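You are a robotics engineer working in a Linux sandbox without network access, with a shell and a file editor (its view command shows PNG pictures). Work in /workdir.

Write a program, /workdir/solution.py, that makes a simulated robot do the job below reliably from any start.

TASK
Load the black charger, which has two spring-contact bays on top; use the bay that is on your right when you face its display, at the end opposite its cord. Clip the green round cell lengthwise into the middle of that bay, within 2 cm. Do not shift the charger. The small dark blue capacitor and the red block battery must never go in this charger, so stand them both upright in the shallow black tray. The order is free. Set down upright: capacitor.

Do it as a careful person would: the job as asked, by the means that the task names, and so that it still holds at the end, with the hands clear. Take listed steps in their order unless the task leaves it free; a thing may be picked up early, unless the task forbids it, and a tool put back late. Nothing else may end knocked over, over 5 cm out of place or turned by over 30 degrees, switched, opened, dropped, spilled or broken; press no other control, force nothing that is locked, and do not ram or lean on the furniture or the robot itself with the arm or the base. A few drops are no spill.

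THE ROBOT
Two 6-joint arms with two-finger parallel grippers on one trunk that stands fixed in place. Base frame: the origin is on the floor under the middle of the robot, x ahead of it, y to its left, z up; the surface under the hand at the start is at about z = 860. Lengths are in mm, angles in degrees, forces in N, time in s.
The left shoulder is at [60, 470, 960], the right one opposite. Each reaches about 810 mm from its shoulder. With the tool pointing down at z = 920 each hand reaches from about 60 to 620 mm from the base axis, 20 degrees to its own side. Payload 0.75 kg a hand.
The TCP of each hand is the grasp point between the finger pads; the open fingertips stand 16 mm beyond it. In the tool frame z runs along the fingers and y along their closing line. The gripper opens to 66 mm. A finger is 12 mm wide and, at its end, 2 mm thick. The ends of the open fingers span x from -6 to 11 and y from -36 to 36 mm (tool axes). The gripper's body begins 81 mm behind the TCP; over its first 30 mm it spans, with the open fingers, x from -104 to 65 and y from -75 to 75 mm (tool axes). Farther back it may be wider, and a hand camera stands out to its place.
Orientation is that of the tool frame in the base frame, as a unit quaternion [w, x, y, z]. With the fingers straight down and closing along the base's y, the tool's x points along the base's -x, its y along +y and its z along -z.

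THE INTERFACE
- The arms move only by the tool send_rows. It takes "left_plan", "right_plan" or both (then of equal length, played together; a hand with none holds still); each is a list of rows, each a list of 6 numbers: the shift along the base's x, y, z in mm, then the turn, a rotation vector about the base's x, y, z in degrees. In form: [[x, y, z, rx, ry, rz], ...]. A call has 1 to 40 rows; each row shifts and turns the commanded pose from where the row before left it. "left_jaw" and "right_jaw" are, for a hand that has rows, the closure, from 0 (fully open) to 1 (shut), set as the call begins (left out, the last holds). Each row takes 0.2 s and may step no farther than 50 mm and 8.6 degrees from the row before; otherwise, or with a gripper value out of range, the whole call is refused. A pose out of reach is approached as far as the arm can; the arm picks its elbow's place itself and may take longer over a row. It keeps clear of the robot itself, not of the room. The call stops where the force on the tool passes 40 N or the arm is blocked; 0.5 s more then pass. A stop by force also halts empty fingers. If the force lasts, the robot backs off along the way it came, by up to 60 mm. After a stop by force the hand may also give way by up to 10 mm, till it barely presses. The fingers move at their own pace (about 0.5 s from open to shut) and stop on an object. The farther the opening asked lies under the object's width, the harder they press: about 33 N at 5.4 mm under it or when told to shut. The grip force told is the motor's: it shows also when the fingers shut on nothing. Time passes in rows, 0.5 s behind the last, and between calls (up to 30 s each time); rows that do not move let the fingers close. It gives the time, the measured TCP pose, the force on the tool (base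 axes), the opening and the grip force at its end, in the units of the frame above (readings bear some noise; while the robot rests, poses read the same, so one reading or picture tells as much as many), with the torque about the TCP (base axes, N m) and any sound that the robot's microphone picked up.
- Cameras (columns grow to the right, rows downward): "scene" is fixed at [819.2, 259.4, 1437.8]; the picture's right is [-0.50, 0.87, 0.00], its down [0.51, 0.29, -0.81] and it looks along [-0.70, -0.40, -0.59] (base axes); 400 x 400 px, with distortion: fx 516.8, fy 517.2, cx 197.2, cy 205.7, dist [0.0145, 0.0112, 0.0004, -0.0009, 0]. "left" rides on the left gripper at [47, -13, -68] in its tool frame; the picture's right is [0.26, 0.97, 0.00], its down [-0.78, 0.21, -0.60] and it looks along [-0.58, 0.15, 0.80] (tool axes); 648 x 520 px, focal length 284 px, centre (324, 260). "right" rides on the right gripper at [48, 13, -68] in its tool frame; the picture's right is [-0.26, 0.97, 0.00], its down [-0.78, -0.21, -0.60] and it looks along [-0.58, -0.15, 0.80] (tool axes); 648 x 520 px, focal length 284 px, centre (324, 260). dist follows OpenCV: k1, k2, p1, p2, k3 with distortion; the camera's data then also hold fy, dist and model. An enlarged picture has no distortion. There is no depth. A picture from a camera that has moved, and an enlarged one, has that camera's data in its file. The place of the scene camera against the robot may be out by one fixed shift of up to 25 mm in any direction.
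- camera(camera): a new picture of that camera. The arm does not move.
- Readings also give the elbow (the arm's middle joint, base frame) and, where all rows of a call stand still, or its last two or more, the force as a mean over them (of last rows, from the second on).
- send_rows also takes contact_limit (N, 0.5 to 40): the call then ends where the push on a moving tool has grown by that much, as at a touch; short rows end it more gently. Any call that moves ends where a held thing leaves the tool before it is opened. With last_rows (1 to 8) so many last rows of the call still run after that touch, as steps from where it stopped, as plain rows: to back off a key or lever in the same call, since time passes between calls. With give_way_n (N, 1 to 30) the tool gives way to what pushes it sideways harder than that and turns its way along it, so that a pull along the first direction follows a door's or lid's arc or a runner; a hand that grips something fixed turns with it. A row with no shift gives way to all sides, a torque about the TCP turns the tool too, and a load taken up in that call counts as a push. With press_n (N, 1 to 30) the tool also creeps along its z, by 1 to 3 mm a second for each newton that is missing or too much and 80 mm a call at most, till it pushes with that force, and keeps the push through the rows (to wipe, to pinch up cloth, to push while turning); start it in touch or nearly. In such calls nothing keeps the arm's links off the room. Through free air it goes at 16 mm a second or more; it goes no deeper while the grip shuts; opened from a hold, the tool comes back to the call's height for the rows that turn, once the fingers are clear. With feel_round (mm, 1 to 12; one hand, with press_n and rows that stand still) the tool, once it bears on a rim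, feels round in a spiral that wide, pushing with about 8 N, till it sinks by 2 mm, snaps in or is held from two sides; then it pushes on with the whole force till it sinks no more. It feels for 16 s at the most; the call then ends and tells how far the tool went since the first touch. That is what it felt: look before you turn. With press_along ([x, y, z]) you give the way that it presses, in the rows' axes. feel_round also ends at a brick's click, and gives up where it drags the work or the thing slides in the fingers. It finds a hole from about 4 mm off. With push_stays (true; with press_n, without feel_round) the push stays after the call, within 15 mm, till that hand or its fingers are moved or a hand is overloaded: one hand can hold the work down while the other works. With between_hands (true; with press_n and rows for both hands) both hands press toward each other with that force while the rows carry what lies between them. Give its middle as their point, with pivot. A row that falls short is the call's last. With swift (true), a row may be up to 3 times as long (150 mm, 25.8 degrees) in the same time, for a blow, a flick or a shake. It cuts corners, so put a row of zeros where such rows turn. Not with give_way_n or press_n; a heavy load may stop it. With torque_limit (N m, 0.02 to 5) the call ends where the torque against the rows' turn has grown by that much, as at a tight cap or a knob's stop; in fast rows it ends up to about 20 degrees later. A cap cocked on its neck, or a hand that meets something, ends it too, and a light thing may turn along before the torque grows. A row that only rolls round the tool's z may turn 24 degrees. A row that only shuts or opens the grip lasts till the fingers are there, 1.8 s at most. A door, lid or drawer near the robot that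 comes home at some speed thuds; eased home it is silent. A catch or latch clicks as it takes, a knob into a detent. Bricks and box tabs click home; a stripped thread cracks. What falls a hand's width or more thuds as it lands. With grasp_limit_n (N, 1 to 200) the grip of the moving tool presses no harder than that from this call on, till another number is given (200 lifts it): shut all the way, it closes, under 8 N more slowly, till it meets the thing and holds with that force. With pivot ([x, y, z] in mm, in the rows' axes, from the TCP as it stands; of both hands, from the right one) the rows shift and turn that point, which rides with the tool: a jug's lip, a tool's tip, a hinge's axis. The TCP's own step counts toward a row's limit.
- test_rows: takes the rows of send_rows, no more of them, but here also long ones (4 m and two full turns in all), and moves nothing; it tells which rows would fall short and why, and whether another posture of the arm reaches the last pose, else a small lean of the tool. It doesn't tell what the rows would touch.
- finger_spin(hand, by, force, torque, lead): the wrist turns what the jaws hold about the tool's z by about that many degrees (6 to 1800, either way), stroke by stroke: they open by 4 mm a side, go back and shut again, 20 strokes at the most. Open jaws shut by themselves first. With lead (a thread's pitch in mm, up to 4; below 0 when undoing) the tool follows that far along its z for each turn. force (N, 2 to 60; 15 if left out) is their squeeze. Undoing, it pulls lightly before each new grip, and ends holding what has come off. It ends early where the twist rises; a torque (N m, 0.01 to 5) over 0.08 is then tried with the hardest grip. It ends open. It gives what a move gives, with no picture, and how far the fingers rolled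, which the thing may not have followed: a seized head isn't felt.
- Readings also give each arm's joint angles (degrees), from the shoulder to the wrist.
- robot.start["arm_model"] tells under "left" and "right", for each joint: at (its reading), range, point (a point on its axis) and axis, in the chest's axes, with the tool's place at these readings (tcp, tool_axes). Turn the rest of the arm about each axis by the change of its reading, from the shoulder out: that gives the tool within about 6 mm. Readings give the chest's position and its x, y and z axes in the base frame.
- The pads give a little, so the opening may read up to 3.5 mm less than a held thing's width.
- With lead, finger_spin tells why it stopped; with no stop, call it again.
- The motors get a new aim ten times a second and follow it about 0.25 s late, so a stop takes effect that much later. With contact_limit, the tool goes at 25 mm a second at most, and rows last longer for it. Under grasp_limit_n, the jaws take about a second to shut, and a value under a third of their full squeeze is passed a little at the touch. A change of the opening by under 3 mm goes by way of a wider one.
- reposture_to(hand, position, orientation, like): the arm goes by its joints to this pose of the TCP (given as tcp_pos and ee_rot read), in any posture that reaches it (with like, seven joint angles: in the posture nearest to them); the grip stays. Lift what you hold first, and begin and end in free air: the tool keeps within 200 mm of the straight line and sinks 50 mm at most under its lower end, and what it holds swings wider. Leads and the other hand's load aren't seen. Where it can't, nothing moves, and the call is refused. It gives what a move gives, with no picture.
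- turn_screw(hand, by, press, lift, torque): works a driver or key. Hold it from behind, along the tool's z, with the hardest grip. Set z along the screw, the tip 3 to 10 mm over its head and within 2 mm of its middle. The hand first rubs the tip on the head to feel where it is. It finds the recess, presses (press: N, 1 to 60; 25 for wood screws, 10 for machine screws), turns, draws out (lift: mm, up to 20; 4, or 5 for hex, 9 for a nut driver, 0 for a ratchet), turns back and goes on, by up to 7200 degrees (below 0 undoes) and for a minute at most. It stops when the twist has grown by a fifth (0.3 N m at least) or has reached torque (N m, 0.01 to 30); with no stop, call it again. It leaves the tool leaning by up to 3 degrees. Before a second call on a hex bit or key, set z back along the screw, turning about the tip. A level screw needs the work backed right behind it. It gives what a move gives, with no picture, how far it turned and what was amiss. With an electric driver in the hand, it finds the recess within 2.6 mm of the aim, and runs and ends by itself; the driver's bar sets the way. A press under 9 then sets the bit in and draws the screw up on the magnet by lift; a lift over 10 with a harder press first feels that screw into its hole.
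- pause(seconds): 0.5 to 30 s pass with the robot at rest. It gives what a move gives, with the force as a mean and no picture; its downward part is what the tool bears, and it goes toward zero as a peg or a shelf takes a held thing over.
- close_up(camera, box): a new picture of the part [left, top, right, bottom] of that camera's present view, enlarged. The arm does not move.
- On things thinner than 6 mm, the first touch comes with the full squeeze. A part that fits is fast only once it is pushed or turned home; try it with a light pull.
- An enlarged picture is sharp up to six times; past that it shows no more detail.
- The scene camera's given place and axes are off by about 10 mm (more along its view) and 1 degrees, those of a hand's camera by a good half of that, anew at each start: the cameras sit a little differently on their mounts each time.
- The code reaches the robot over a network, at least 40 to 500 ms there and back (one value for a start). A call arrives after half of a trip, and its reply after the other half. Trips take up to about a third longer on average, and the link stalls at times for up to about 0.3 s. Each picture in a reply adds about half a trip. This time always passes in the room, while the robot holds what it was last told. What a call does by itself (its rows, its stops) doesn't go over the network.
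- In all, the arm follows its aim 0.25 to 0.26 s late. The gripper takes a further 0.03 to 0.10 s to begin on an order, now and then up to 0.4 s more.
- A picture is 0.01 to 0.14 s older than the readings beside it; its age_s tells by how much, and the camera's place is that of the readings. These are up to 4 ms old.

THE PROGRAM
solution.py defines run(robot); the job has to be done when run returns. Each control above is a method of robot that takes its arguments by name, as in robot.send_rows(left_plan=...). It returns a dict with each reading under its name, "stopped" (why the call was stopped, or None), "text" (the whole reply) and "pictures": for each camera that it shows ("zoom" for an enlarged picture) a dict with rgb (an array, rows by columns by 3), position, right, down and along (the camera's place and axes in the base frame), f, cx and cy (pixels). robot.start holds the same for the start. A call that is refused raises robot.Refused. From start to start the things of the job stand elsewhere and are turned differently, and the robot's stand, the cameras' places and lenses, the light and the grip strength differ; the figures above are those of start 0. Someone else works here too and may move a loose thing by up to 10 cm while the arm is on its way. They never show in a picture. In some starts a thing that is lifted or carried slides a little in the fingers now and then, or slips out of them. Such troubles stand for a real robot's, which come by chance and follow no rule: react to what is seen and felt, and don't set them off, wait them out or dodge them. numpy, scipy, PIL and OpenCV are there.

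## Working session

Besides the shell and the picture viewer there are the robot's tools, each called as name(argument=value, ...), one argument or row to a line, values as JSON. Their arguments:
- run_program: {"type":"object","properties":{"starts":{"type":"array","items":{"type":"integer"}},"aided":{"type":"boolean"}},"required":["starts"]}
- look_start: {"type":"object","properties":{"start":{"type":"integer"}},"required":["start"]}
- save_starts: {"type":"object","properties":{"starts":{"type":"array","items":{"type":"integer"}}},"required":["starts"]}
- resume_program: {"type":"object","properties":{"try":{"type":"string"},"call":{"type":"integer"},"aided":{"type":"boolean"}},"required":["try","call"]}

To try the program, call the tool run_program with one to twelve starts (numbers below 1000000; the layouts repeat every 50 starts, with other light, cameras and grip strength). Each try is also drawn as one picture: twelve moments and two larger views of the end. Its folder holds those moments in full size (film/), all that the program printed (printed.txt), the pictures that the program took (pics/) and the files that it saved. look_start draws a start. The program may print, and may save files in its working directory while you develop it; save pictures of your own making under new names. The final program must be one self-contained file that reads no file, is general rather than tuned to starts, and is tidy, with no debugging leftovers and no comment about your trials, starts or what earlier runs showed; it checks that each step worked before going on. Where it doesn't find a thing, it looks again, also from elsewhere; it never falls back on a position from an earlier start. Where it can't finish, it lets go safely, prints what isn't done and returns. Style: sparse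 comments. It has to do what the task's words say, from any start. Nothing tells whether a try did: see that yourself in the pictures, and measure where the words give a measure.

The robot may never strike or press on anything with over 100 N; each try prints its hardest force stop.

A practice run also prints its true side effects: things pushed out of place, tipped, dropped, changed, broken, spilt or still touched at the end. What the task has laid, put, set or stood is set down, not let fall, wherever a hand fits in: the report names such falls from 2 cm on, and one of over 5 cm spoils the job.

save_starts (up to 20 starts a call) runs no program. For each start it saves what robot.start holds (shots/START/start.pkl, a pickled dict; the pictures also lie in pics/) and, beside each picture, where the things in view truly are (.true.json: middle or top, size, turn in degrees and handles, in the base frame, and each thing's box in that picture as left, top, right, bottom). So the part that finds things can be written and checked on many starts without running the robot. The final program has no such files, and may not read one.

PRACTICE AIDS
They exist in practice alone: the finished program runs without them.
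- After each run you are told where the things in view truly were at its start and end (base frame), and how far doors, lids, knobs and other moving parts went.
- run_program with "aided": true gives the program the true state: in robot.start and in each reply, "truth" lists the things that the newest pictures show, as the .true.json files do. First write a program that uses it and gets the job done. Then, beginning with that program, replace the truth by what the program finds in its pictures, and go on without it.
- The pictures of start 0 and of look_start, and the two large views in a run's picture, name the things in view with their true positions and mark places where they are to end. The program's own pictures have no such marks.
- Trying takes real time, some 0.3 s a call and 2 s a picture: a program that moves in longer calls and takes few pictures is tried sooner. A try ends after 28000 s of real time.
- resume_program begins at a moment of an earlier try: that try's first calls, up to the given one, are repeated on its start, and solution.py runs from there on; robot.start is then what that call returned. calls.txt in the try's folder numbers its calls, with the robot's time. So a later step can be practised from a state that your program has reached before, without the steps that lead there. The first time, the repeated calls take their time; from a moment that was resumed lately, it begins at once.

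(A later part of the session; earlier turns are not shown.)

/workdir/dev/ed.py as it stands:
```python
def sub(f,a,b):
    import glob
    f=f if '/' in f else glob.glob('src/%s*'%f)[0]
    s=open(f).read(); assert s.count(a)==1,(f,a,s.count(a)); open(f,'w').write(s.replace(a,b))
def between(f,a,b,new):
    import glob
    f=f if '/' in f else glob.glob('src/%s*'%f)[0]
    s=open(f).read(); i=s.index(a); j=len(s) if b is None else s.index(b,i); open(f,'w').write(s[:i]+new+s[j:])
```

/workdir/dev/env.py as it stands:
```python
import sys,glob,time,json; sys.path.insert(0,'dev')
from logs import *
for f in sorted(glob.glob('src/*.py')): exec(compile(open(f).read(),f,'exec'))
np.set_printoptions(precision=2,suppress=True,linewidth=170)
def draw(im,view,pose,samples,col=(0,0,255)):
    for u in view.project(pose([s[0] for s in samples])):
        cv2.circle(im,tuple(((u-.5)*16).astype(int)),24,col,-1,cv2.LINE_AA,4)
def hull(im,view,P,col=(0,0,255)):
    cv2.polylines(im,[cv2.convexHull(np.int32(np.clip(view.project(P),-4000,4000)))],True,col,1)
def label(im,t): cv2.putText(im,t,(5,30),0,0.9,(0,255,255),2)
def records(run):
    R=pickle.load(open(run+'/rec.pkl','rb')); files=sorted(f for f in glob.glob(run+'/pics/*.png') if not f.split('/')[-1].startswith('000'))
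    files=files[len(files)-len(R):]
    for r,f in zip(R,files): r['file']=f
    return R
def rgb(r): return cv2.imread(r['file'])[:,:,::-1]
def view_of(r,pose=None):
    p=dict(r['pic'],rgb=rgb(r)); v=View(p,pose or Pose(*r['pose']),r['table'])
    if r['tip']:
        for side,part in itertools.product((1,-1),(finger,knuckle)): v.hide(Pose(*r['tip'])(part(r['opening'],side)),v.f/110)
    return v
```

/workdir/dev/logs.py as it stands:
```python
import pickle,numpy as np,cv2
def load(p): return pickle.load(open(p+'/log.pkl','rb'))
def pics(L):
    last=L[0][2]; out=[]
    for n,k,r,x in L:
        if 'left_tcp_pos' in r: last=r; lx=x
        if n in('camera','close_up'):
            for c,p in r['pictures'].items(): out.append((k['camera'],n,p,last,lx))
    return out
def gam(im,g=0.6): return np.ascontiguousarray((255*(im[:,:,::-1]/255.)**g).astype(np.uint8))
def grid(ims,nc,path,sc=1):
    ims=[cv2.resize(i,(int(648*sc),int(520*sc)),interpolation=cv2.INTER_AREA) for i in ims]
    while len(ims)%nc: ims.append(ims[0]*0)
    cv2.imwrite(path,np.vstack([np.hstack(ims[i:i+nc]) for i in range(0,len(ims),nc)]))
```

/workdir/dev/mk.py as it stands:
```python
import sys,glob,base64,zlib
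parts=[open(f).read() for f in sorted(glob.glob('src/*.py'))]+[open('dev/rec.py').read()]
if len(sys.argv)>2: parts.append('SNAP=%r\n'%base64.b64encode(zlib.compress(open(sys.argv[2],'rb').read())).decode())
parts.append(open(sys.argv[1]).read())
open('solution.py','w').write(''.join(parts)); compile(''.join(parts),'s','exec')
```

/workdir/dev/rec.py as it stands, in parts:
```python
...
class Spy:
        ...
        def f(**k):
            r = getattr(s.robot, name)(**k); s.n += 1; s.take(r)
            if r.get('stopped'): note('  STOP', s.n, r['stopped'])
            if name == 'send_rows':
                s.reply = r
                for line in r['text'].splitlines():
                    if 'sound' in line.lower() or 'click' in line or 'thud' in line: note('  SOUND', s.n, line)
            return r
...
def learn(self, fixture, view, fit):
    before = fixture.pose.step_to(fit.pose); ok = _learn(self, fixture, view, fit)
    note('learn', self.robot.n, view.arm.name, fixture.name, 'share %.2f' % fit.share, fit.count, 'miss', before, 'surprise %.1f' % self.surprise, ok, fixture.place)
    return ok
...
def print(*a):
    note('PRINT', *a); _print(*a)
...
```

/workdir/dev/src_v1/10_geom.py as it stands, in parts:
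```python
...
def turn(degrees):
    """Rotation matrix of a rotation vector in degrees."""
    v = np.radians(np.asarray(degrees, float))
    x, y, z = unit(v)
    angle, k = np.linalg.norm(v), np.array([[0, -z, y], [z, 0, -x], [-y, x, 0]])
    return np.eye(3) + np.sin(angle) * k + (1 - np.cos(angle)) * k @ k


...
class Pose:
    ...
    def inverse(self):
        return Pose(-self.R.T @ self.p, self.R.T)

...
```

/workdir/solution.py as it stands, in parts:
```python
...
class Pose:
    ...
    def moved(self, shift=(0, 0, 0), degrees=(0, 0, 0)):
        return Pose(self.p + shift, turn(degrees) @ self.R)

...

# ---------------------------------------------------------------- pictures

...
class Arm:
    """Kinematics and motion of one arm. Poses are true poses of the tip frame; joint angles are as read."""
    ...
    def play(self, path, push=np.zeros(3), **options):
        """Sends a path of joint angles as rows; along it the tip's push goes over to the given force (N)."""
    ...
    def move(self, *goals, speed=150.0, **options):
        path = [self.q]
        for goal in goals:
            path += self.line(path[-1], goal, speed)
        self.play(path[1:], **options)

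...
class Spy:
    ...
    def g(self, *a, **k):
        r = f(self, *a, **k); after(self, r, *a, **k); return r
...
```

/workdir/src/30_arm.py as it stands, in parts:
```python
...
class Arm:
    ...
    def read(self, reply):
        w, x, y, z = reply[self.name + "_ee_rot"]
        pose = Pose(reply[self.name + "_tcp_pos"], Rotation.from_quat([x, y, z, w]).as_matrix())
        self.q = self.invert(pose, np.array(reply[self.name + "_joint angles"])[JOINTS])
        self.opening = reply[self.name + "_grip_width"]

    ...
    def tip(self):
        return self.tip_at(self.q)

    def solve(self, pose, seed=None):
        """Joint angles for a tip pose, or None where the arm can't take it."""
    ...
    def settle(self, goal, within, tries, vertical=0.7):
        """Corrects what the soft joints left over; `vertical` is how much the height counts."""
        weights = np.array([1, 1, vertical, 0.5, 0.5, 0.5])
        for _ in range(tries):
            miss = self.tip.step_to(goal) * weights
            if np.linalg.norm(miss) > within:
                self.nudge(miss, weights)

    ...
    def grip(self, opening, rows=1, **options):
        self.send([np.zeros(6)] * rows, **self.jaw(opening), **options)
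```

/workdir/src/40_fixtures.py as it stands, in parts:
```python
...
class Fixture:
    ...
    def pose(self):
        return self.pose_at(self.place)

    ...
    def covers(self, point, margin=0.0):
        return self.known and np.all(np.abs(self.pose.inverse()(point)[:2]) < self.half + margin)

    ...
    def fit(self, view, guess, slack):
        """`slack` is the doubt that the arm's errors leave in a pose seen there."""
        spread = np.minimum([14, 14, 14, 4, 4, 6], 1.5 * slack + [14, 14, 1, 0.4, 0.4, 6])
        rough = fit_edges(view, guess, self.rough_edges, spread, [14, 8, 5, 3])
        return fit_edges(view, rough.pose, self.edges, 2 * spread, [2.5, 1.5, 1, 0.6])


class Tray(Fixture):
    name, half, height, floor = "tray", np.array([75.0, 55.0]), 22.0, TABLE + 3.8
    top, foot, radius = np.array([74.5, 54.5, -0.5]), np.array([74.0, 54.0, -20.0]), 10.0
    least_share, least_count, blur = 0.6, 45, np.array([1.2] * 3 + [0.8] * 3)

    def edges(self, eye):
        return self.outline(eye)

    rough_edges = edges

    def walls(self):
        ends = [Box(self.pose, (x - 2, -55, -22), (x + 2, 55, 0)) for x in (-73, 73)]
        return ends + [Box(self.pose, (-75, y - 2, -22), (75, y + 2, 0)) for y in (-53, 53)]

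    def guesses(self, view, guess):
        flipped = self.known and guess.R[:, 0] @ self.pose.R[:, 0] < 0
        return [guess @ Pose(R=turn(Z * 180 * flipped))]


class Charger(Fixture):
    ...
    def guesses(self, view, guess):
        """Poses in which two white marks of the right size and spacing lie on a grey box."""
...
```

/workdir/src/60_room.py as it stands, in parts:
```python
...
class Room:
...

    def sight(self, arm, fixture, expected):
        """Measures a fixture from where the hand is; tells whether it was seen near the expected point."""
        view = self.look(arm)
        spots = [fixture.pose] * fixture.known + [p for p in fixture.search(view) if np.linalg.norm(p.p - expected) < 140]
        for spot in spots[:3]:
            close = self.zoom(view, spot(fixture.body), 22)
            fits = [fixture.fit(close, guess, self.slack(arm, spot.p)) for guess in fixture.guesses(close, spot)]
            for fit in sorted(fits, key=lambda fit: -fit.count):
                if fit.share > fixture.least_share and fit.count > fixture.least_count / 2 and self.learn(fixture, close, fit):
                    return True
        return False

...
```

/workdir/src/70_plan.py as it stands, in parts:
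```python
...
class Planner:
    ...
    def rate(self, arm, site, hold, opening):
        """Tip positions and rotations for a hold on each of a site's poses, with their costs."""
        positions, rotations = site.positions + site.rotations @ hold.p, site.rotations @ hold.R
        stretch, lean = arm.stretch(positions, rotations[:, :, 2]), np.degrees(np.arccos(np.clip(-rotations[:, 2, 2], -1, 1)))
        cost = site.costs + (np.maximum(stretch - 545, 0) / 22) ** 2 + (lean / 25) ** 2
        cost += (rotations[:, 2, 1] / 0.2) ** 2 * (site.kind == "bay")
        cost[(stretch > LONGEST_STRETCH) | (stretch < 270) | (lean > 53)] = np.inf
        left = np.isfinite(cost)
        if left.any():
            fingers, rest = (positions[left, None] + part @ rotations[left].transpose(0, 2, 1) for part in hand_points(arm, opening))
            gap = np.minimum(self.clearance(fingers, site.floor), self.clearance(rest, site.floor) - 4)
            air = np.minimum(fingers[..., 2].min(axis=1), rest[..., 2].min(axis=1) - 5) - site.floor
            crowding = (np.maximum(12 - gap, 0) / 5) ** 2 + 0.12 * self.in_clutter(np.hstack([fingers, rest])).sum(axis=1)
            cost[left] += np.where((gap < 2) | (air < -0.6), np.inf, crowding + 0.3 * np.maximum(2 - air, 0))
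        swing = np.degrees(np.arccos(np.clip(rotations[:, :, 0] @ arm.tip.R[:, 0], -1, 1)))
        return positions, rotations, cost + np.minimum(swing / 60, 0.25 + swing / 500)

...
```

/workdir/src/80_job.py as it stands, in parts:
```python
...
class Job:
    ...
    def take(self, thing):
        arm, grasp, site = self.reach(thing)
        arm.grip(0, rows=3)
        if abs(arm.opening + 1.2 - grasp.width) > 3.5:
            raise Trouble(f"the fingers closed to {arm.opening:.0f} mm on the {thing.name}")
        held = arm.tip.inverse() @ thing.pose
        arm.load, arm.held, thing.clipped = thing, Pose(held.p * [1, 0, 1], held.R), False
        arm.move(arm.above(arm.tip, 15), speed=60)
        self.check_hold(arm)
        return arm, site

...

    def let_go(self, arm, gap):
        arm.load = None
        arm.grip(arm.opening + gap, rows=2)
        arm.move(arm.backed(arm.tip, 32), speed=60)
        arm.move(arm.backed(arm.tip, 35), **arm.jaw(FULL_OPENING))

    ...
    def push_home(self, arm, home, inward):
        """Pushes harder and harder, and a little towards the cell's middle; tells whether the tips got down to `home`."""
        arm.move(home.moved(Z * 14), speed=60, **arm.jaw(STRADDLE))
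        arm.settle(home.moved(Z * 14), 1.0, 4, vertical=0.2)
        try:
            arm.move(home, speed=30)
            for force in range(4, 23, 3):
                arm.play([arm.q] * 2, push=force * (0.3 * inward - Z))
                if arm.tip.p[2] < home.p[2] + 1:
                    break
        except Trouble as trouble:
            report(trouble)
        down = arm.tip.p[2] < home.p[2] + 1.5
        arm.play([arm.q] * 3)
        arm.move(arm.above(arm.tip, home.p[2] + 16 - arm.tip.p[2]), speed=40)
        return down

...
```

View /workdir/pics/show.png

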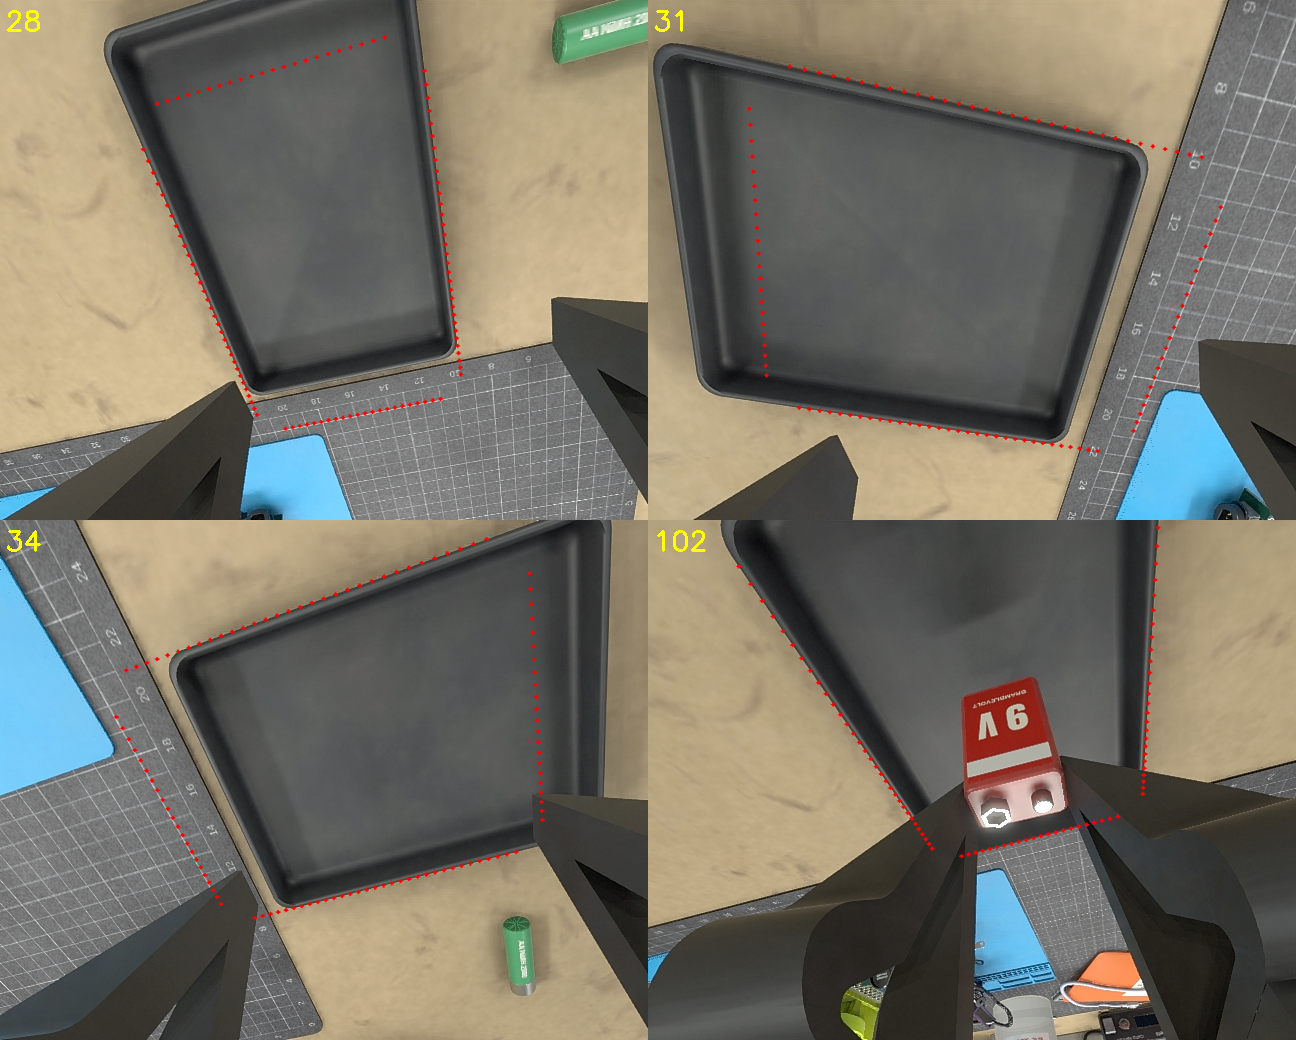

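```bash
cd /workdir && python3 - <<'EOF'
exec(open('dev/ed.py').read())
sub('40',"least_share, least_count, blur = 0.6, 45,","least_share, least_count, blur = 0.72, 45,")
sub('40',"        return [guess @ Pose(R=turn(Z * 180 * flipped))]","        return [guess @ Pose(shift, turn(Z * 180 * flipped)) for shift in (0 * X, 24 * X, -24 * X, 24 * Y, -24 * Y)]")
sub('60',"""                if fit.share > fixture.least_share and fit.count > fixture.least_count / 2 and self.learn(fixture, close, fit):
""","""                pinned = np.linalg.eigvalsh(fit.information[:2, :2])[0] > 2 and fit.count > fixture.least_count / 2
                if pinned and fit.share > fixture.least_share and self.learn(fixture, close, fit):
""")
sub('60',"""    def sight(self""","""    def unsettle(self, fixture):
        \"\"\"Allows for a touch having shifted a fixture a little.\"\"\"
        self.doubt[fixture.slot, fixture.slot] += np.eye(3)

    def sight(self""")
sub('80',"""        arm.load = None
        arm.grip(arm.opening + gap, rows=2)
""","""        arm.load = None
        self.touched(arm)
        arm.grip(arm.opening + gap, rows=2)
""")
sub('80',"""    def let_go(self""","""    def touched(self, arm):
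        for fixture in (self.room.charger, self.room.tray):
            if fixture.covers(arm.tip.p, 20):
                self.room.unsettle(fixture)

    def let_go(self""")
sub('80',"""        down = arm.tip.p[2] < home.p[2] + 1.5
""","""        down = arm.tip.p[2] < home.p[2] + 1.5
        self.touched(arm)
""")
sub('80',"""        held = arm.tip.inverse() @ thing.pose
""","""        self.touched(arm)
        held = arm.tip.inverse() @ thing.pose
""")
sub('70',"(lean > 53)] = np.inf","(lean > (58 if arm.load else 52))] = np.inf")
EOF
cat > dev/c5.py <<'EOF'
exec(open('dev/env.py').read())
import re
for run in sorted(glob.glob('runs/%s*'%sys.argv[1])):
    R={r['n']:r for r in records(run)}; out=[]
    for l in open(run+'/notes.txt'):
        if l.startswith('learn') and 'tray' in l:
            n=int(l.split()[1]); v=view_of(R[n]); F=Tray(); F.known=True; F.place=np.array(re.findall(r'\[(.*?)\]',l)[-1].split(),float)
            t=time.time(); fits=[F.fit(v,g,np.array([2,2,2,.6,.6,.6])) for g in F.guesses(v,F.pose)]; f=max(fits,key=lambda f:f.count)
            out.append('%d:%.2f/%d/e%.0f/d%.0f'%(n,f.share,f.count,np.linalg.eigvalsh(f.information[:2,:2])[0],np.linalg.norm(f.pose.p-F.pose.p)))
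    print(run[-7:],' '.join(out),'%.2fs'%(time.time()-t))
EOF
python3 dev/c5.py 019; python3 dev/mk.py dev/none.py
```

```text
_start1 28:1.00/83/e15/d7 31:1.00/108/e70/d1 34:1.00/104/e69/d1 104:0.86/59/e76/d2 113:0.83/108/e64/d2 170:0.88/46/e5/d1 179:1.00/78/e30/d3 267:0.97/89/e37/d1 271:0.98/90/e36/d1 361:0.98/91/e39/d1 365:0.97/89/e37/d1 459:0.93/86/e37/d1 463:0.93/86/e36/d1 0.33s
_start2 19:0.83/108/e71/d2 28:1.00/95/e44/d12 31:1.00/108/e68/d1 34:1.00/106/e72/d1 93:1.00/69/e63/d1 102:1.00/98/e68/d1 156:0.87/45/e1/d20 165:1.00/63/e10/d1 255:0.87/80/e38/d1 259:0.87/80/e37/d1 351:0.88/80/e34/d1 355:0.87/80/e38/d1 438:0.88/78/e27/d1 442:0.98/83/e11/d2 0.51s
_start4 19:0.78/102/e69/d1 28:0.98/92/e50/d14 31:1.00/102/e59/d3 34:1.00/103/e71/d2 96:1.00/71/e57/d2 106:1.00/96/e62/d2 167:0.87/52/e0/d20 177:1.00/68/e9/d1 266:0.92/77/e31/d2 270:0.92/77/e32/d1 357:0.92/80/e39/d1 361:0.93/80/e34/d1 508:0.89/73/e25/d2 512:0.96/77/e12/d2 0.32s
_start5 19:0.95/103/e66/d5 28:1.00/108/e57/d10 31:1.00/105/e69/d2 34:1.00/97/e59/d2 104:1.00/67/e52/d1 113:1.00/97/e61/d1 174:1.00/47/e3/d2 183:1.00/65/e10/d2 266:0.99/84/e35/d2 270:0.96/82/e33/d2 326:1.00/93/e41/d1 330:1.00/94/e39/d1 390:0.96/85/e42/d1 394:0.97/86/e42/d2 0.59s
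_start6 19:0.78/101/e64/d3 29:0.98/82/e11/d24 32:1.00/106/e67/d1 35:1.00/95/e54/d1 103:1.00/66/e46/d1 112:1.00/101/e53/d1 161:1.00/42/e4/d2 170:1.00/62/e9/d2 255:0.89/82/e36/d2 259:0.89/82/e36/d2 345:0.89/81/e33/d1 349:0.89/81/e33/d1 411:0.89/81/e33/d1 415:0.89/81/e34/d1 0.50s
_start7 19:0.98/106/e53/d4 28:0.91/94/e60/d12 31:1.00/108/e62/d3 34:1.00/107/e65/d3 178:0.91/59/e14/d3 187:1.00/96/e27/d2 239:0.94/63/e70/d2 248:0.76/91/e63/d3 333:0.90/84/e40/d2 337:0.90/84/e40/d2 0.42s
_start8 19:0.79/85/e55/d3 29:0.94/91/e47/d21 32:1.00/108/e64/d3 35:1.00/107/e69/d3 90:0.96/70/e57/d2 99:0.89/85/e46/d2 150:0.91/42/e1/d9 159:1.00/62/e10/d1 223:0.92/88/e46/d1 227:0.90/86/e46/d1 289:0.87/83/e41/d1 293:0.88/84/e41/d1 330:0.87/80/e35/d1 334:0.86/79/e35/d1 0.32s
_start9 19:0.82/106/e72/d2 28:1.00/92/e36/d24 31:1.00/108/e76/d26 34:1.00/98/e68/d22 102:1.00/59/e5/d27 111:0.99/89/e48/d1 161:0.90/44/e1/d21 170:1.00/64/e9/d1 244:0.87/79/e34/d1 248:0.89/81/e34/d1 0.34s
```

run_program(
  starts=[1,9],
  aided=true,
)

```text
start 1: the program ran to its end; ended at 374 s after 274 calls; force stops 1, the hardest at 40 N; side effects: none; picture: runs/020_start1/film.png
truly, at the start (base frame, mm): rechargeable cell middle [330.0, -137.0, 867.0], turned 0.0 degrees; right charger bay top [498.0, 50.0, 896.0], turned 0.0 degrees; capacitor middle [420.0, 139.0, 875.0], turned -126.0 degrees; antistatic tray top [430.0, -200.0, 863.0], turned 0.0 degrees; block battery middle [390.0, 232.0, 884.0], turned -89.0 degrees; antistatic tray middle [430.0, -200.0, 871.0], turned 0.0 degrees; cell charger middle [480.0, 50.0, 883.0], turned 0.0 degrees; cell charger cord middle [501.0, 202.0, 878.0]; supply lead plug middle [588.0, 0.0, 863.0], turned -90.0 degrees; cell charger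 plug middle [490.0, 300.0, 881.0], turned 0.0 degrees; cleaning cloth middle [368.0, 368.0, 861.0]; antistatic brush middle [540.0, 220.0, 868.0], turned 0.0 degrees; four-port controller board middle [626.0, -324.0, 882.0], turned -90.0 degrees; fan push switch middle [680.0, -291.0, 903.0], slid to -0.0 (shut 0.0, open 3.0); blue audio board middle [585.0, 282.0, 865.0], turned -98.0 degrees; printed fan bracket middle [700.0, -301.0, 890.0], turned -94.0 degrees
truly, at the end (base frame, mm): rechargeable cell middle [497.0, 51.0, 903.0], turned 1.0 degrees; right charger bay top [498.0, 50.0, 896.0], turned 0.0 degrees; capacitor middle [462.0, -201.0, 879.0], turned -119.0 degrees; antistatic tray top [430.0, -200.0, 863.0], turned 0.0 degrees; block battery middle [398.0, -200.0, 888.0], turned -89.0 degrees; cleaning cloth middle [368.0, 368.0, 861.0]; cell charger plug middle [490.0, 300.0, 881.0], turned 0.0 degrees; antistatic tray middle [430.0, -200.0, 871.0], turned 0.0 degrees; cell charger cord middle [501.0, 202.0, 878.0]; lab beaker middle [575.0, 440.0, 907.0], turned -90.0 degrees; antistatic brush middle [540.0, 220.0, 868.0], turned 0.0 degrees; blue audio board middle [585.0, 282.0, 865.0], turned -98.0 degrees; four-port controller board middle [626.0, -324.0, 882.0], turned -90.0 degrees; reset lever middle [620.0, -271.0, 894.0], turned to -0.0 degrees (shut 0.0, open 22.0); card loader board middle [640.0, -463.0, 882.0], turned -88.0 degrees; cell charger middle [480.0, 50.0, 883.0], turned 0.0 degrees
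truly, parts that move: fan push switch slides from 0 (shut) to 3 (open) mm: -0 at the start, -0 to -0 on the way, -0 at the end; ultrasonic bath power switch turns from -12 (shut) to 12 (open) degrees: -12 at the start, -12 to -12 on the way, -12 at the end; voltage dial turns from 0 (shut) to 240 (open) degrees: 0 at the start, 0 to 0 on the way, 0 at the end; left contact spring slides from 0 (shut) to 3 (open) mm: -0 at the start, -0 to -0 on the way, -0 at the end; right contact spring slides from 0 (shut) to 3 (open) mm: -0 at the start, -0 to 1.2 on the way, 1.2 at the end; disc hub turns from 0 (shut) to 360 (open) degrees: -0 at the start, -0 to -0 on the way, -0 at the end; fan rotor turns from 0 (shut) to 360 (open) degrees: 0 at the start, 0 to 0 on the way, 0 at the end; reset lever turns from 0 (shut) to 22 (open) degrees: -0 at the start, -0 to -0 on the way, -0 at the end
TROUBLE 242 the left hand was stopped: stopped in row 2 (left hand): the force on the tool passed its limit at 40 N (the r
Done: the battery in the tray
Done: the capacitor in the tray
Done: the cell in the charger

start 9: the program ran to its end; ended at 433 s after 337 calls; force stops 0; side effects: none; picture: runs/020_start9/film.png
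truly, at the start (base frame, mm): rechargeable cell middle [392.0, -119.0, 867.0], turned 0.0 degrees; right charger bay top [498.0, 0.0, 896.0], turned 0.0 degrees; capacitor middle [459.0, 125.0, 875.0], turned -2.0 degrees; antistatic tray top [430.0, -250.0, 863.0], turned 0.0 degrees; block battery middle [422.0, 214.0, 884.0], turned -89.0 degrees; antistatic tray middle [430.0, -250.0, 871.0], turned 0.0 degrees; left contact spring middle [463.0, -25.0, 903.0], slid to -0.0 (shut 0.0, open 3.0); cell charger middle [480.0, 0.0, 883.0], turned 0.0 degrees; cell charger cord middle [501.0, 152.0, 878.0]; cell charger plug middle [490.0, 250.0, 881.0], turned 0.0 degrees; cleaning cloth middle [368.0, 318.0, 861.0]; antistatic brush middle [540.0, 170.0, 868.0], turned 0.0 degrees; four-port controller board middle [626.0, -374.0, 882.0], turned -90.0 degrees; supply lead plug middle [588.0, -50.0, 863.0], turned -90.0 degrees; fan push switch middle [680.0, -341.0, 903.0], slid to -0.0 (shut 0.0, open 3.0); blue audio board middle [585.0, 232.0, 865.0], turned -98.0 degrees
truly, at the end (base frame, mm): rechargeable cell middle [501.0, 0.0, 903.0], turned -180.0 degrees; right charger bay top [501.0, -1.0, 896.0], turned 1.0 degrees; capacitor middle [459.0, -251.0, 879.0], turned 1.0 degrees; antistatic tray top [428.0, -250.0, 863.0], turned 0.0 degrees; block battery middle [387.0, -249.0, 888.0], turned -89.0 degrees; cleaning cloth middle [368.0, 318.0, 861.0]; antistatic tray middle [428.0, -250.0, 871.0], turned 0.0 degrees; cell charger plug middle [490.0, 250.0, 881.0], turned 0.0 degrees; lab beaker middle [575.0, 390.0, 907.0], turned -90.0 degrees; jug of flux cleaner middle [555.0, 500.0, 923.0], turned 0.0 degrees; cell charger cord middle [502.0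, 152.0, 877.0]; four-port controller board middle [626.0, -374.0, 882.0], turned -90.0 degrees; antistatic brush middle [540.0, 170.0, 868.0], turned 0.0 degrees; blue audio board middle [585.0, 232.0, 865.0], turned -98.0 degrees; left contact spring middle [466.0, -27.0, 903.0], slid to -0.0 (shut 0.0, open 3.0); card loader board middle [640.0, -513.0, 882.0], turned -88.0 degrees
truly, parts that move: left contact spring slides from 0 (shut) to 3 (open) mm: -0 at the start, -0 to -0 on the way, -0 at the end; fan push switch slides from 0 (shut) to 3 (open) mm: -0 at the start, -0 to -0 on the way, -0 at the end; bath start button slides from 0 (shut) to 2 (open) mm: -0 at the start, -0 to -0 on the way, -0 at the end; ultrasonic bath power switch turns from -12 (shut) to 12 (open) degrees: -12 at the start, -12 to -12 on the way, -12 at the end; right contact spring slides from 0 (shut) to 3 (open) mm: -0 at the start, -0 to 2.1 on the way, 1.2 at the end; disc hub turns from 0 (shut) to 360 (open) degrees: -0 at the start, -0 to -0 on the way, -0 at the end; fan rotor turns from 0 (shut) to 360 (open) degrees: 0 at the start, 0 to 0 on the way, 0 at the end; reset lever turns from 0 (shut) to 22 (open) degrees: -0 at the start, -0 to -0 on the way, -0 at the end
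TROUBLE 331 no hand has a safe way to move the cell
Done: the battery in the tray
Done: the capacitor in the tray
Done: the cell in the charger
```

```bash
cd /workdir && show(){ awk '/^PLAN.* cell /{f=1} f' runs/$1/notes.txt | grep -E "PRESS|push|STOP|PRINT|not yet|ARRIVED|~|PLAN|HOME|hold|grip|settle" | grep -v "spring\|ARRIVED.*\(batt\|capa\)" | cut -c1-150; }; show 020_start1 | tail -42; echo; show 020_start9
```

```text
PLAN 193 cell left open 30 [ 331.1 -139.5  865.8] y83 p29 r-10 bay cost 7.5
settle 204 [ 0.1  0.2 -0.6 -1.  -0.9  0.7] F [-13.   25.1  -1.2]
settle 208 [ 0.8 -0.5 -1.  -0.   0.2  0.2] F [-9.3 17.8  1.4]
grip 209 12.6 33.2 [ 325.4 -138.3  865. ] y83 p29 r-10
hold 212 share 1.00 58 [ 1.9  0.1 -0.5] z [-49.9  -0.  -28.1] err [-2.5 -3.  -1.3] w 12.6
hold 217 share 1.00 58 [ 2.1  0.1 -0.8] z [-49.7  -0.1 -28.5] err [ 1.  -5.1 -0.9] w 12.6
settle 219 [-0.4 -0.5  1.7  0.4 -0.2 -0. ] F [ 4.1 -3.6  4.8]
    ~ 221 rechargeable cell 498 51 906 yaw 1.0 tilt 7
grip 221 17.8 0.0 [498.1  44.6 910.3] y85 p29 r-5
not yet 227 cell [17.3  1.9  4.3] [ 0.7 56.7  8.4] true [18.  1. 23.] [896.0, 916.0]
PRESS 227 left [498.8  40.5 911.2] y86 p29 r-4 stretch 549
settle 235 [ 0.1  0.5  2.8  0.6 -0.1 -0.2] F [-6.1  5.   2.2]
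push 237 [-0.  -1.2 -4. ] [498.   52.4 915.2] [ 2.1 -0.6  9.2] w 7.9 true [18.  1. 23.]
push 238 [-0.  -2.1 -7. ] [498.   52.4 915. ] [ 9.6 -3.9 14.8] w 7.9 true [18.  1. 23.]
push 239 [ -0.  -3. -10.] [496.3  52.2 915.2] [-11.9   8.8   9.8] w 7.9 true [17.  1. 23.]
push 240 [ -0.1  -3.9 -13. ] [496.1  52.1 915.1] [ 3.6  1.3 19.3] w 7.9 true [17.  1. 23.]
push 241 [ -0.1  -4.8 -16. ] [495.8  51.9 914.9] [ 7.9 -1.  21.5] w 8.0 true [17.  1. 22.]
  STOP 242 stopped in row 2 (left hand): the force on the tool passed its limit at 40 N (the readings are from after the stop); the commanded pose is 
PRINT TROUBLE 242 the left hand was stopped: stopped in row 2 (left hand): the force on the tool passed its limit at 40 N (the r
HOME True [498.5  54.9 911.2]
settle 248 [-0.3  0.1  0.9 -0.4  0.1 -0.1] F [-15.5  11.7  -2.4]
push 250 [ 0.   1.2 -4. ] [499.3  28.6 911.1] [13.9 -9.8 13.8] w 7.8 true [17.  1. 20.]
HOME True [498.2  26.9 911.2]
ARRIVED 257 cell [16.9  0.3  0.8] [ 0.4 57.2  3.1] true [17.  1. 20.] [896.0, 910.0]
ARRIVED 273 cell [17.   1.  -0.9] [ 0.2 57.3 -0. ] true [17.  1. 20.] [896.0, 910.0]
PRINT Done: the battery in the tray
PRINT Done: the capacitor in the tray
PRINT Done: the cell in the charger

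PLAN 192 cell right open 30 [ 399.2 -119.2  862.4] y89 p-30 r0 bay cost 5.7
settle 198 [-1.1 -0.9  0.2  0.   0.1 -0.1] F [-10.2  -9.3   1.5]
settle 199 [ 0.8 -0.5 -1.2 -0.   0.1  0. ] F [-7.4 -6.2  3.7]
grip 200 12.5 28.8 [ 398.3 -115.5  865.7] y88 p-30 r0
hold 203 share 1.00 36 [ 1.   0.  -2.1] z [-49.5  -0.   28.9] err [ 6.6  1.1 -0.1] w 12.5
hold 208 share 0.97 35 [ 1.1  0.1 -2.2] z [-49.5  -0.   28.9] err [ 5.2 -1.7 -0.1] w 12.5
settle 211 [0.3 0.3 1.9 0.3 0.4 0.1] F [21.6 18.  -1.6]
    ~ 213 rechargeable cell 498 -4 909 yaw 0.0 tilt 17
grip 213 17.7 0.1 [502.8  -1.6 911.6] y94 p-29 r-9
not yet 219 cell [16.8 -4.1  7.9] [  2.5  54.6 -17.3] true [17. -4. 26.] [895.0, 923.0]
PRESS 219 right [502.8   3.  911.1] y94 p-29 r-10 stretch 563
settle 226 [-0.5 -0.4  1.6  0.2 -0.3 -0.3] F [-19.5 -16.4  -2.4]
    ~ 228 rechargeable cell 496 -2 909 yaw -1.0 tilt 16
push 228 [ 0.   1.2 -4. ] [500.3  -5.4 917.5] [12.9 10.3 14.3] w 9.4 true [16. -2. 26.]
push 229 [ 0.   2.1 -7. ] [498.9  -4.8 917.7] [ 5.2  4.8 14.5] w 7.8 true [16. -3. 26.]
push 230 [  0.1   3.  -10. ] [498.2  -5.1 917.7] [11.8  8.5 17.3] w 8.4 true [15. -3. 26.]
push 231 [  0.1   3.9 -13. ] [498.   -5.2 917.6] [ 3.9  0.6 18. ] w 8.5 true [15. -3. 26.]
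push 232 [  0.1   4.8 -16. ] [497.7  -5.1 917.4] [17.8 10.8 25. ] w 8.5 true [15. -3. 26.]
    ~ 233 rechargeable cell 499 0 903 yaw -179.0 tilt 91
push 233 [  0.1   5.7 -19. ] [490.9  -5.7 905.1] [11.   7.1 22.8] w 5.9 true [19.  0. 20.]
    ~ 234 rechargeable cell 502 -1 903 yaw -177.0 tilt 90
    ~ 234 CHARGER 483 -2 883 yaw 0.0 tilt 0
    ~ 235 CHARGER 484 -2 883 yaw 1.0 tilt 0
HOME True [502.  -11.2 911.1]
settle 237 [ 0.8  0.  -0.6 -0.  -0.1  0. ] F [-8.5 -9.9  0.6]
    ~ 239 CHARGER 484 -1 883 yaw 1.0 tilt 0
push 239 [-0.  -1.2 -4. ] [502.8  18.9 910.1] [ 5.2  6.7 11.4] w 7.2 true [19.  0. 20.]
HOME True [502.6  16.8 911.1]
ARRIVED 246 cell [19.6  0.6 -0.5] [ 0.8 57.3 -0.6] true [19.  0. 20.] [896.0, 910.0]
not yet 260 cell [20.8  0.9 -2.1] [-4.6 56.9  5.1] true [19.  0. 20.] [896.0, 910.0]
PRESS 260 right [507.5   0.8 911.9] y94 p-39 r-4 stretch 557
settle 266 [-0.6  0.5 -0.3 -0.1 -0.2  0.2] F [-16.6 -13.3  -0.6]
push 268 [ 0.   1.2 -4. ] [508.1 -11.4 910.4] [ 1.  -1.4  6.7] w 8.8 true [19.  0. 20.]
HOME True [507.5 -13.1 911.9]
settle 272 [-0.1 -0.6 -0.2 -0.4  0.  -0.1] F [-18.7 -15.3  -1.8]
    ~ 274 CHARGER 483 -1 883 yaw 1.0 tilt 0
push 274 [-0.  -1.2 -4. ] [507.3  12.9 910.8] [-2.8 -1.7  8.6] w 8.1 true [19.  0. 20.]
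HOME True [507.6  14.9 911.9]
ARRIVED 281 cell [18.4 -1.3  1.8] [ 0.8 57.2 -2.5] true [19.  0. 20.] [896.0, 910.0]
not yet 295 cell [18.2  0.3  0.5] [-6.8 56.3  8.1] true [19.  0. 20.] [896.0, 910.0]
PRESS 295 right [506.7   0.8 911.9] y94 p-39 r-4 stretch 556
settle 302 [ 0.1  0.1  0.7  0.1 -0.1 -0.5] F [-18.  -14.1  -2.1]
    ~ 303 CHARGER 484 -1 883 yaw 1.0 tilt 0
    ~ 304 CHARGER 483 -1 883 yaw 1.0 tilt 0
push 304 [ 0.   1.2 -4. ] [506.5 -11.8 910.8] [10.9  5.7 10.4] w 7.8 true [19.  1. 20.]
HOME True [506.4 -13.2 911.9]
settle 308 [ 0.2 -0.1  1.  -0.  -0.4 -0.3] F [-20.4 -16.4  -2.2]
push 310 [-0.  -1.2 -4. ] [506.4  16.2 910.1] [16.8 13.4 11.5] w 7.9 true [18.  1. 20.]
HOME True [506.5  14.8 911.9]
ARRIVED 317 cell [18.1  0.2  0.2] [ 0.7 57.3 -1.5] true [18.  1. 20.] [896.0, 910.0]
not yet 331 cell [18.1  0.5  0.2] [-6.2 56.4  7.6] true [18.  1. 20.] [896.0, 910.0]
PRINT TROUBLE 331 no hand has a safe way to move the cell
ARRIVED 336 cell [20.5  1.7 -1.8] [-2.6 57.1  3.5] true [18.  1. 20.] [896.0, 910.0]
PRINT Done: the battery in the tray
PRINT Done: the capacitor in the tray
PRINT Done: the cell in the charger
```

```bash
cd /workdir && cat > dev/mkp.py <<'EOF'
import sys,glob,pickle,base64,zlib,numpy as np
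st=pickle.load(open('shots/%s/start.pkl'%sys.argv[1],'rb'))
st={k:v for k,v in st.items() if k not in('text','truth')}; st['pictures']={c:dict(p,rgb=0) for c,p in st['pictures'].items()}
src=''.join(open(f).read() for f in sorted(glob.glob('src/*.py'))[:3])
open('solution.py','w').write(src+'''
import pickle,base64,zlib
np.set_printoptions(precision=1,suppress=True)
ST=pickle.loads(zlib.decompress(base64.b64decode(%r)))
OUT=[]
class R:
    def __init__(s,r): s.r,s.start=r,ST
    def send_rows(s,**k): s.last=s.r.send_rows(**k); return s.last
def show(arm,tag):
    r=arm.robot.last; t={x['name']:x for x in r.get('truth',[]) or []}; g=lambda n:t.get(n,{}).get('centre')
    OUT.append(' '.join(map(str,(tag,arm.tip.p,'w',arm.opening,'F',r[arm.name+'_force'],'cell',g('rechargeable cell'),'chg',g('cell charger'),'spr',g('right contact spring')))).replace('.0,',',').replace('.0]',']'))
def run(robot):
    arm=Arm(R(robot),%r); arm.read(robot.start)
    arm.halted=None
    try: test(arm)
    except Trouble as t: OUT.append(str(t)[:80])
    print('\\n'.join(OUT))
'''%(base64.b64encode(zlib.compress(pickle.dumps(st))).decode(),sys.argv[2])+open(sys.argv[3]).read())
EOF
cat > dev/p1.py <<'EOF'
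def test(arm):
    home=arm.tip.moved(-Z*11.5); arm.move(home,speed=30); show(arm,'touch')
    q=arm.q
    for N,L in ((3,0),(3,2),(3,4),(3,6),(4,8),(6,9)):
        arm.play([q]*2,push=np.array([0,-L,-N])); show(arm,(N,L))
    arm.play([arm.q]*3); show(arm,'ease')
EOF
python3 dev/mkp.py 1 left dev/p1.py
```

```text
(no output)
```

resume_program(
  try="020_start1",
  call=235,
  aided=true,
)

```text
start 1: the program ran to its end; ended at 327 s after 8 calls; force stops 0; side effects: cell is still touched; picture: runs/021_start1/film.png
truly, at the start (base frame, mm): rechargeable cell middle [330.0, -137.0, 867.0], turned 0.0 degrees; right charger bay top [498.0, 50.0, 896.0], turned 0.0 degrees; capacitor middle [420.0, 139.0, 875.0], turned -126.0 degrees; antistatic tray top [430.0, -200.0, 863.0], turned 0.0 degrees; block battery middle [390.0, 232.0, 884.0], turned -89.0 degrees; antistatic tray middle [430.0, -200.0, 871.0], turned 0.0 degrees; cell charger middle [480.0, 50.0, 883.0], turned 0.0 degrees; cell charger cord middle [501.0, 202.0, 878.0]; supply lead plug middle [588.0, 0.0, 863.0], turned -90.0 degrees; cell charger plug middle [490.0, 300.0, 881.0], turned 0.0 degrees; cleaning cloth middle [368.0, 368.0, 861.0]; antistatic brush middle [540.0, 220.0, 868.0], turned 0.0 degrees; four-port controller board middle [626.0, -324.0, 882.0], turned -90.0 degrees; fan push switch middle [680.0, -291.0, 903.0], slid to -0.0 (shut 0.0, open 3.0); blue audio board middle [585.0, 282.0, 865.0], turned -98.0 degrees; printed fan bracket middle [700.0, -301.0, 890.0], turned -94.0 degrees
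truly, at the end (base frame, mm): rechargeable cell middle [498.0, 53.0, 903.0], turned 0.0 degrees; right charger bay top [496.0, 52.0, 896.0], turned 0.0 degrees; capacitor middle [463.0, -201.0, 879.0], turned -119.0 degrees; antistatic tray top [430.0, -200.0, 863.0], turned 0.0 degrees; block battery middle [399.0, -199.0, 888.0], turned -88.0 degrees; cell charger middle [479.0, 52.0, 883.0], turned 0.0 degrees; supply lead plug middle [588.0, 0.0, 863.0], turned -90.0 degrees; cell charger cord middle [500.0, 203.0, 878.0]; antistatic brush middle [540.0, 221.0, 868.0], turned -1.0 degrees; supply lead middle [666.0, 99.0, 863.0]; cell charger plug middle [490.0, 301.0, 881.0], turned 0.0 degrees; blue audio board middle [585.0, 282.0, 865.0], turned -98.0 degrees; white lead plug middle [724.0, -55.0, 865.0], turned -177.0 degrees; antistatic tray middle [430.0, -200.0, 871.0], turned 0.0 degrees; voltage dial middle [801.0, 102.0, 924.0], turned to 0.0 degrees (shut 0.0, open 240.0); alcohol pad tin middle [800.0, 35.0, 871.0], turned -90.0 degrees
truly, parts that move: fan push switch slides from 0 (shut) to 3 (open) mm: -0 at the start, -0 to -0 on the way, -0 at the end; ultrasonic bath power switch turns from -12 (shut) to 12 (open) degrees: -12 at the start, -12 to -12 on the way, -12 at the end; voltage dial turns from 0 (shut) to 240 (open) degrees: 0 at the start, 0 to 0 on the way, 0 at the end
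touch [501.5  60.7 913.3] w 8.7 F [8.9, -4.8, 15.8] cell [498, 51, 903] chg [480, 50, 883] spr None
(3, 0) [501.3  60.6 913. ] w 8.8 F [-6.6, 4.5, 12.9] cell [498, 51, 903] chg [480, 50, 883] spr None
(3, 2) [500.6  60.6 912.9] w 8.8 F [-14, 12.5, 6.9] cell [498, 51, 903] chg [480, 50, 883] spr None
(3, 4) [500.4  60.4 913. ] w 8.9 F [14.4, -5.8, 4.2] cell [498, 50, 903] chg [480, 50, 883] spr None
(3, 6) [499.9  56.4 913.5] w 8.7 F [18.5, -8.3, 4.1] cell [497, 49, 903] chg [480, 50, 883] spr None
(4, 8) [498.2  55.  913.1] w 8.9 F [-5.9, 9.3, 6.9] cell [496, 50, 903] chg [480, 50, 883] spr None
(6, 9) [496.   55.8 913.4] w 8.9 F [22.7, -12.8, 6.3] cell [494, 51, 903] chg [478, 50, 883] spr None
ease [502.3  68.  914.5] w 8.0 F [8, -8.4, 0.5] cell [498, 53, 903] chg [479, 52, 883] spr None
```

```bash
cd /workdir && cat > dev/p1.py <<'EOF'
def test(arm):
    base=arm.tip; arm.move(base.moved(Z*14),speed=40); show(arm,'up')
    home=base.moved([0,30,0]); arm.move(home.moved(Z*14),speed=40); arm.settle(home.moved(Z*14),1,3,vertical=.2); show(arm,'over')
    arm.move(home,speed=30); show(arm,'touch')
    for N,L in ((3,3),(4,5),(6,6),(9,6),(12,6),(15,6)):
        q=arm.solve(Pose((*home.p[:2],arm.tip.p[2]),home.R),arm.q)
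        arm.play([q]*2,push=np.array([0,-L,-N])); show(arm,(N,L))
        if arm.tip.p[2]<home.p[2]+1: break
    arm.play([q]*3); show(arm,'ease')
    arm.move(arm.tip.moved(Z*14),speed=40); show(arm,'up')
EOF
python3 dev/mkp.py 10 left dev/p1.py
```

```text
(no output)
```

resume_program(
  try="016_start10",
  call=191,
  aided=true,
)

```text
start 10: the program ran to its end; ended at 242 s after 12 calls; force stops 0; side effects: none; picture: runs/022_start10/film.png
truly, at the start (base frame, mm): rechargeable cell middle [419.0, -15.0, 867.0], turned 0.0 degrees; right charger bay top [448.0, 100.0, 896.0], turned 0.0 degrees; capacitor middle [405.0, 191.0, 875.0], turned 61.0 degrees; antistatic tray top [380.0, -150.0, 863.0], turned 0.0 degrees; block battery middle [420.0, 431.0, 884.0], turned -23.0 degrees; cell charger cord middle [451.0, 252.0, 878.0]; cell charger plug middle [440.0, 350.0, 881.0], turned 0.0 degrees; antistatic tray middle [380.0, -150.0, 871.0], turned 0.0 degrees; left contact spring middle [413.0, 75.0, 903.0], slid to -0.0 (shut 0.0, open 3.0); cell charger middle [430.0, 100.0, 883.0], turned 0.0 degrees; antistatic brush middle [490.0, 270.0, 868.0], turned 0.0 degrees; cleaning cloth middle [318.0, 418.0, 861.0]; blue audio board middle [535.0, 332.0, 865.0], turned -98.0 degrees; supply lead plug middle [538.0, 50.0, 863.0], turned -90.0 degrees; supply lead middle [616.0, 149.0, 863.0]; lab beaker middle [525.0, 490.0, 907.0], turned -90.0 degrees
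truly, at the end (base frame, mm): rechargeable cell middle [464.0, 125.0, 906.0], turned 5.0 degrees; right charger bay top [465.0, 124.0, 896.0], turned 3.0 degrees; capacitor middle [426.0, -150.0, 879.0], turned 60.0 degrees; antistatic tray top [380.0, -150.0, 863.0], turned 0.0 degrees; block battery middle [348.0, -153.0, 888.0], turned -179.0 degrees; right contact spring middle [466.0, 99.0, 903.0], slid to 0.4 (shut 0.0, open 3.0); cell charger middle [447.0, 123.0, 883.0], turned 3.0 degrees; left contact spring middle [431.0, 97.0, 903.0], slid to -0.0 (shut 0.0, open 3.0); supply lead plug middle [538.0, 50.0, 863.0], turned -90.0 degrees; cell charger cord middle [459.0, 275.0, 879.0]; antistatic brush middle [496.0, 286.0, 868.0], turned -16.0 degrees; supply lead middle [616.0, 149.0, 863.0]; blue audio board middle [535.0, 332.0, 865.0], turned -98.0 degrees; cell charger plug middle [439.0, 368.0, 881.0], turned 8.0 degrees; antistatic tray middle [380.0, -150.0, 871.0], turned 0.0 degrees; cleaning cloth middle [318.0, 418.0, 861.0]
truly, parts that move: left contact spring slides from 0 (shut) to 3 (open) mm: -0 at the start, -0 to -0 on the way, -0 at the end; right contact spring slides from 0 (shut) to 3 (open) mm: 0.3 at the start, 0.3 to 0.4 on the way, 0.4 at the end
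up [445.9  74.7 914.9] w 7.0 F [-2.3, 3.1, -6.5] cell [448, 101, 906] chg [430, 100, 883] spr [448, 74, 903]
over [448.5 104.6 919.8] w 7.0 F [5.4, -4.8, -5.7] cell [448, 101, 906] chg [430, 100, 883] spr [448, 74, 903]
touch [449.3 104.1 911.6] w 7.2 F [3.6, -2.5, 8.7] cell [448, 101, 906] chg [430, 100, 883] spr [448, 74, 903]
(3, 3) [445.2 100.  911.3] w 7.2 F [16.9, -14, 3.1] cell [446, 101, 906] chg [430, 100, 883] spr [448, 74, 903]
(4, 5) [446.   98.7 910.3] w 7.2 F [-13.5, 13.6, 1.7] cell [446, 101, 906] chg [430, 100, 883] spr [448, 74, 903]
(6, 6) [444.8  99.8 910.6] w 7.3 F [16.5, -14.6, 4.4] cell [445, 102, 906] chg [430, 100, 883] spr [447, 75, 903]
(9, 6) [445.4 100.2 910.3] w 7.3 F [-10.9, 4.8, 5.3] cell [445, 102, 906] chg [430, 100, 883] spr [447, 75, 903]
(12, 6) [445.5 100.8 910. ] w 7.6 F [-6.7, 0.3, 10.5] cell [445, 102, 906] chg [430, 101, 883] spr [447, 75, 903]
(15, 6) [445.7 101.2 909.9] w 7.6 F [-8.3, 0.3, 11.2] cell [445, 102, 906] chg [430, 101, 883] spr [447, 75, 903]
ease [464.4 126.2 911.5] w 6.9 F [10.9, -10.8, -2.6] cell [464, 125, 906] chg [447, 123, 883] spr [466, 99, 903]
up [464.8 128.  925.1] w 6.8 F [0, -0.9, -7.6] cell [464, 125, 906] chg [447, 123, 883] spr [466, 99, 903]
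```

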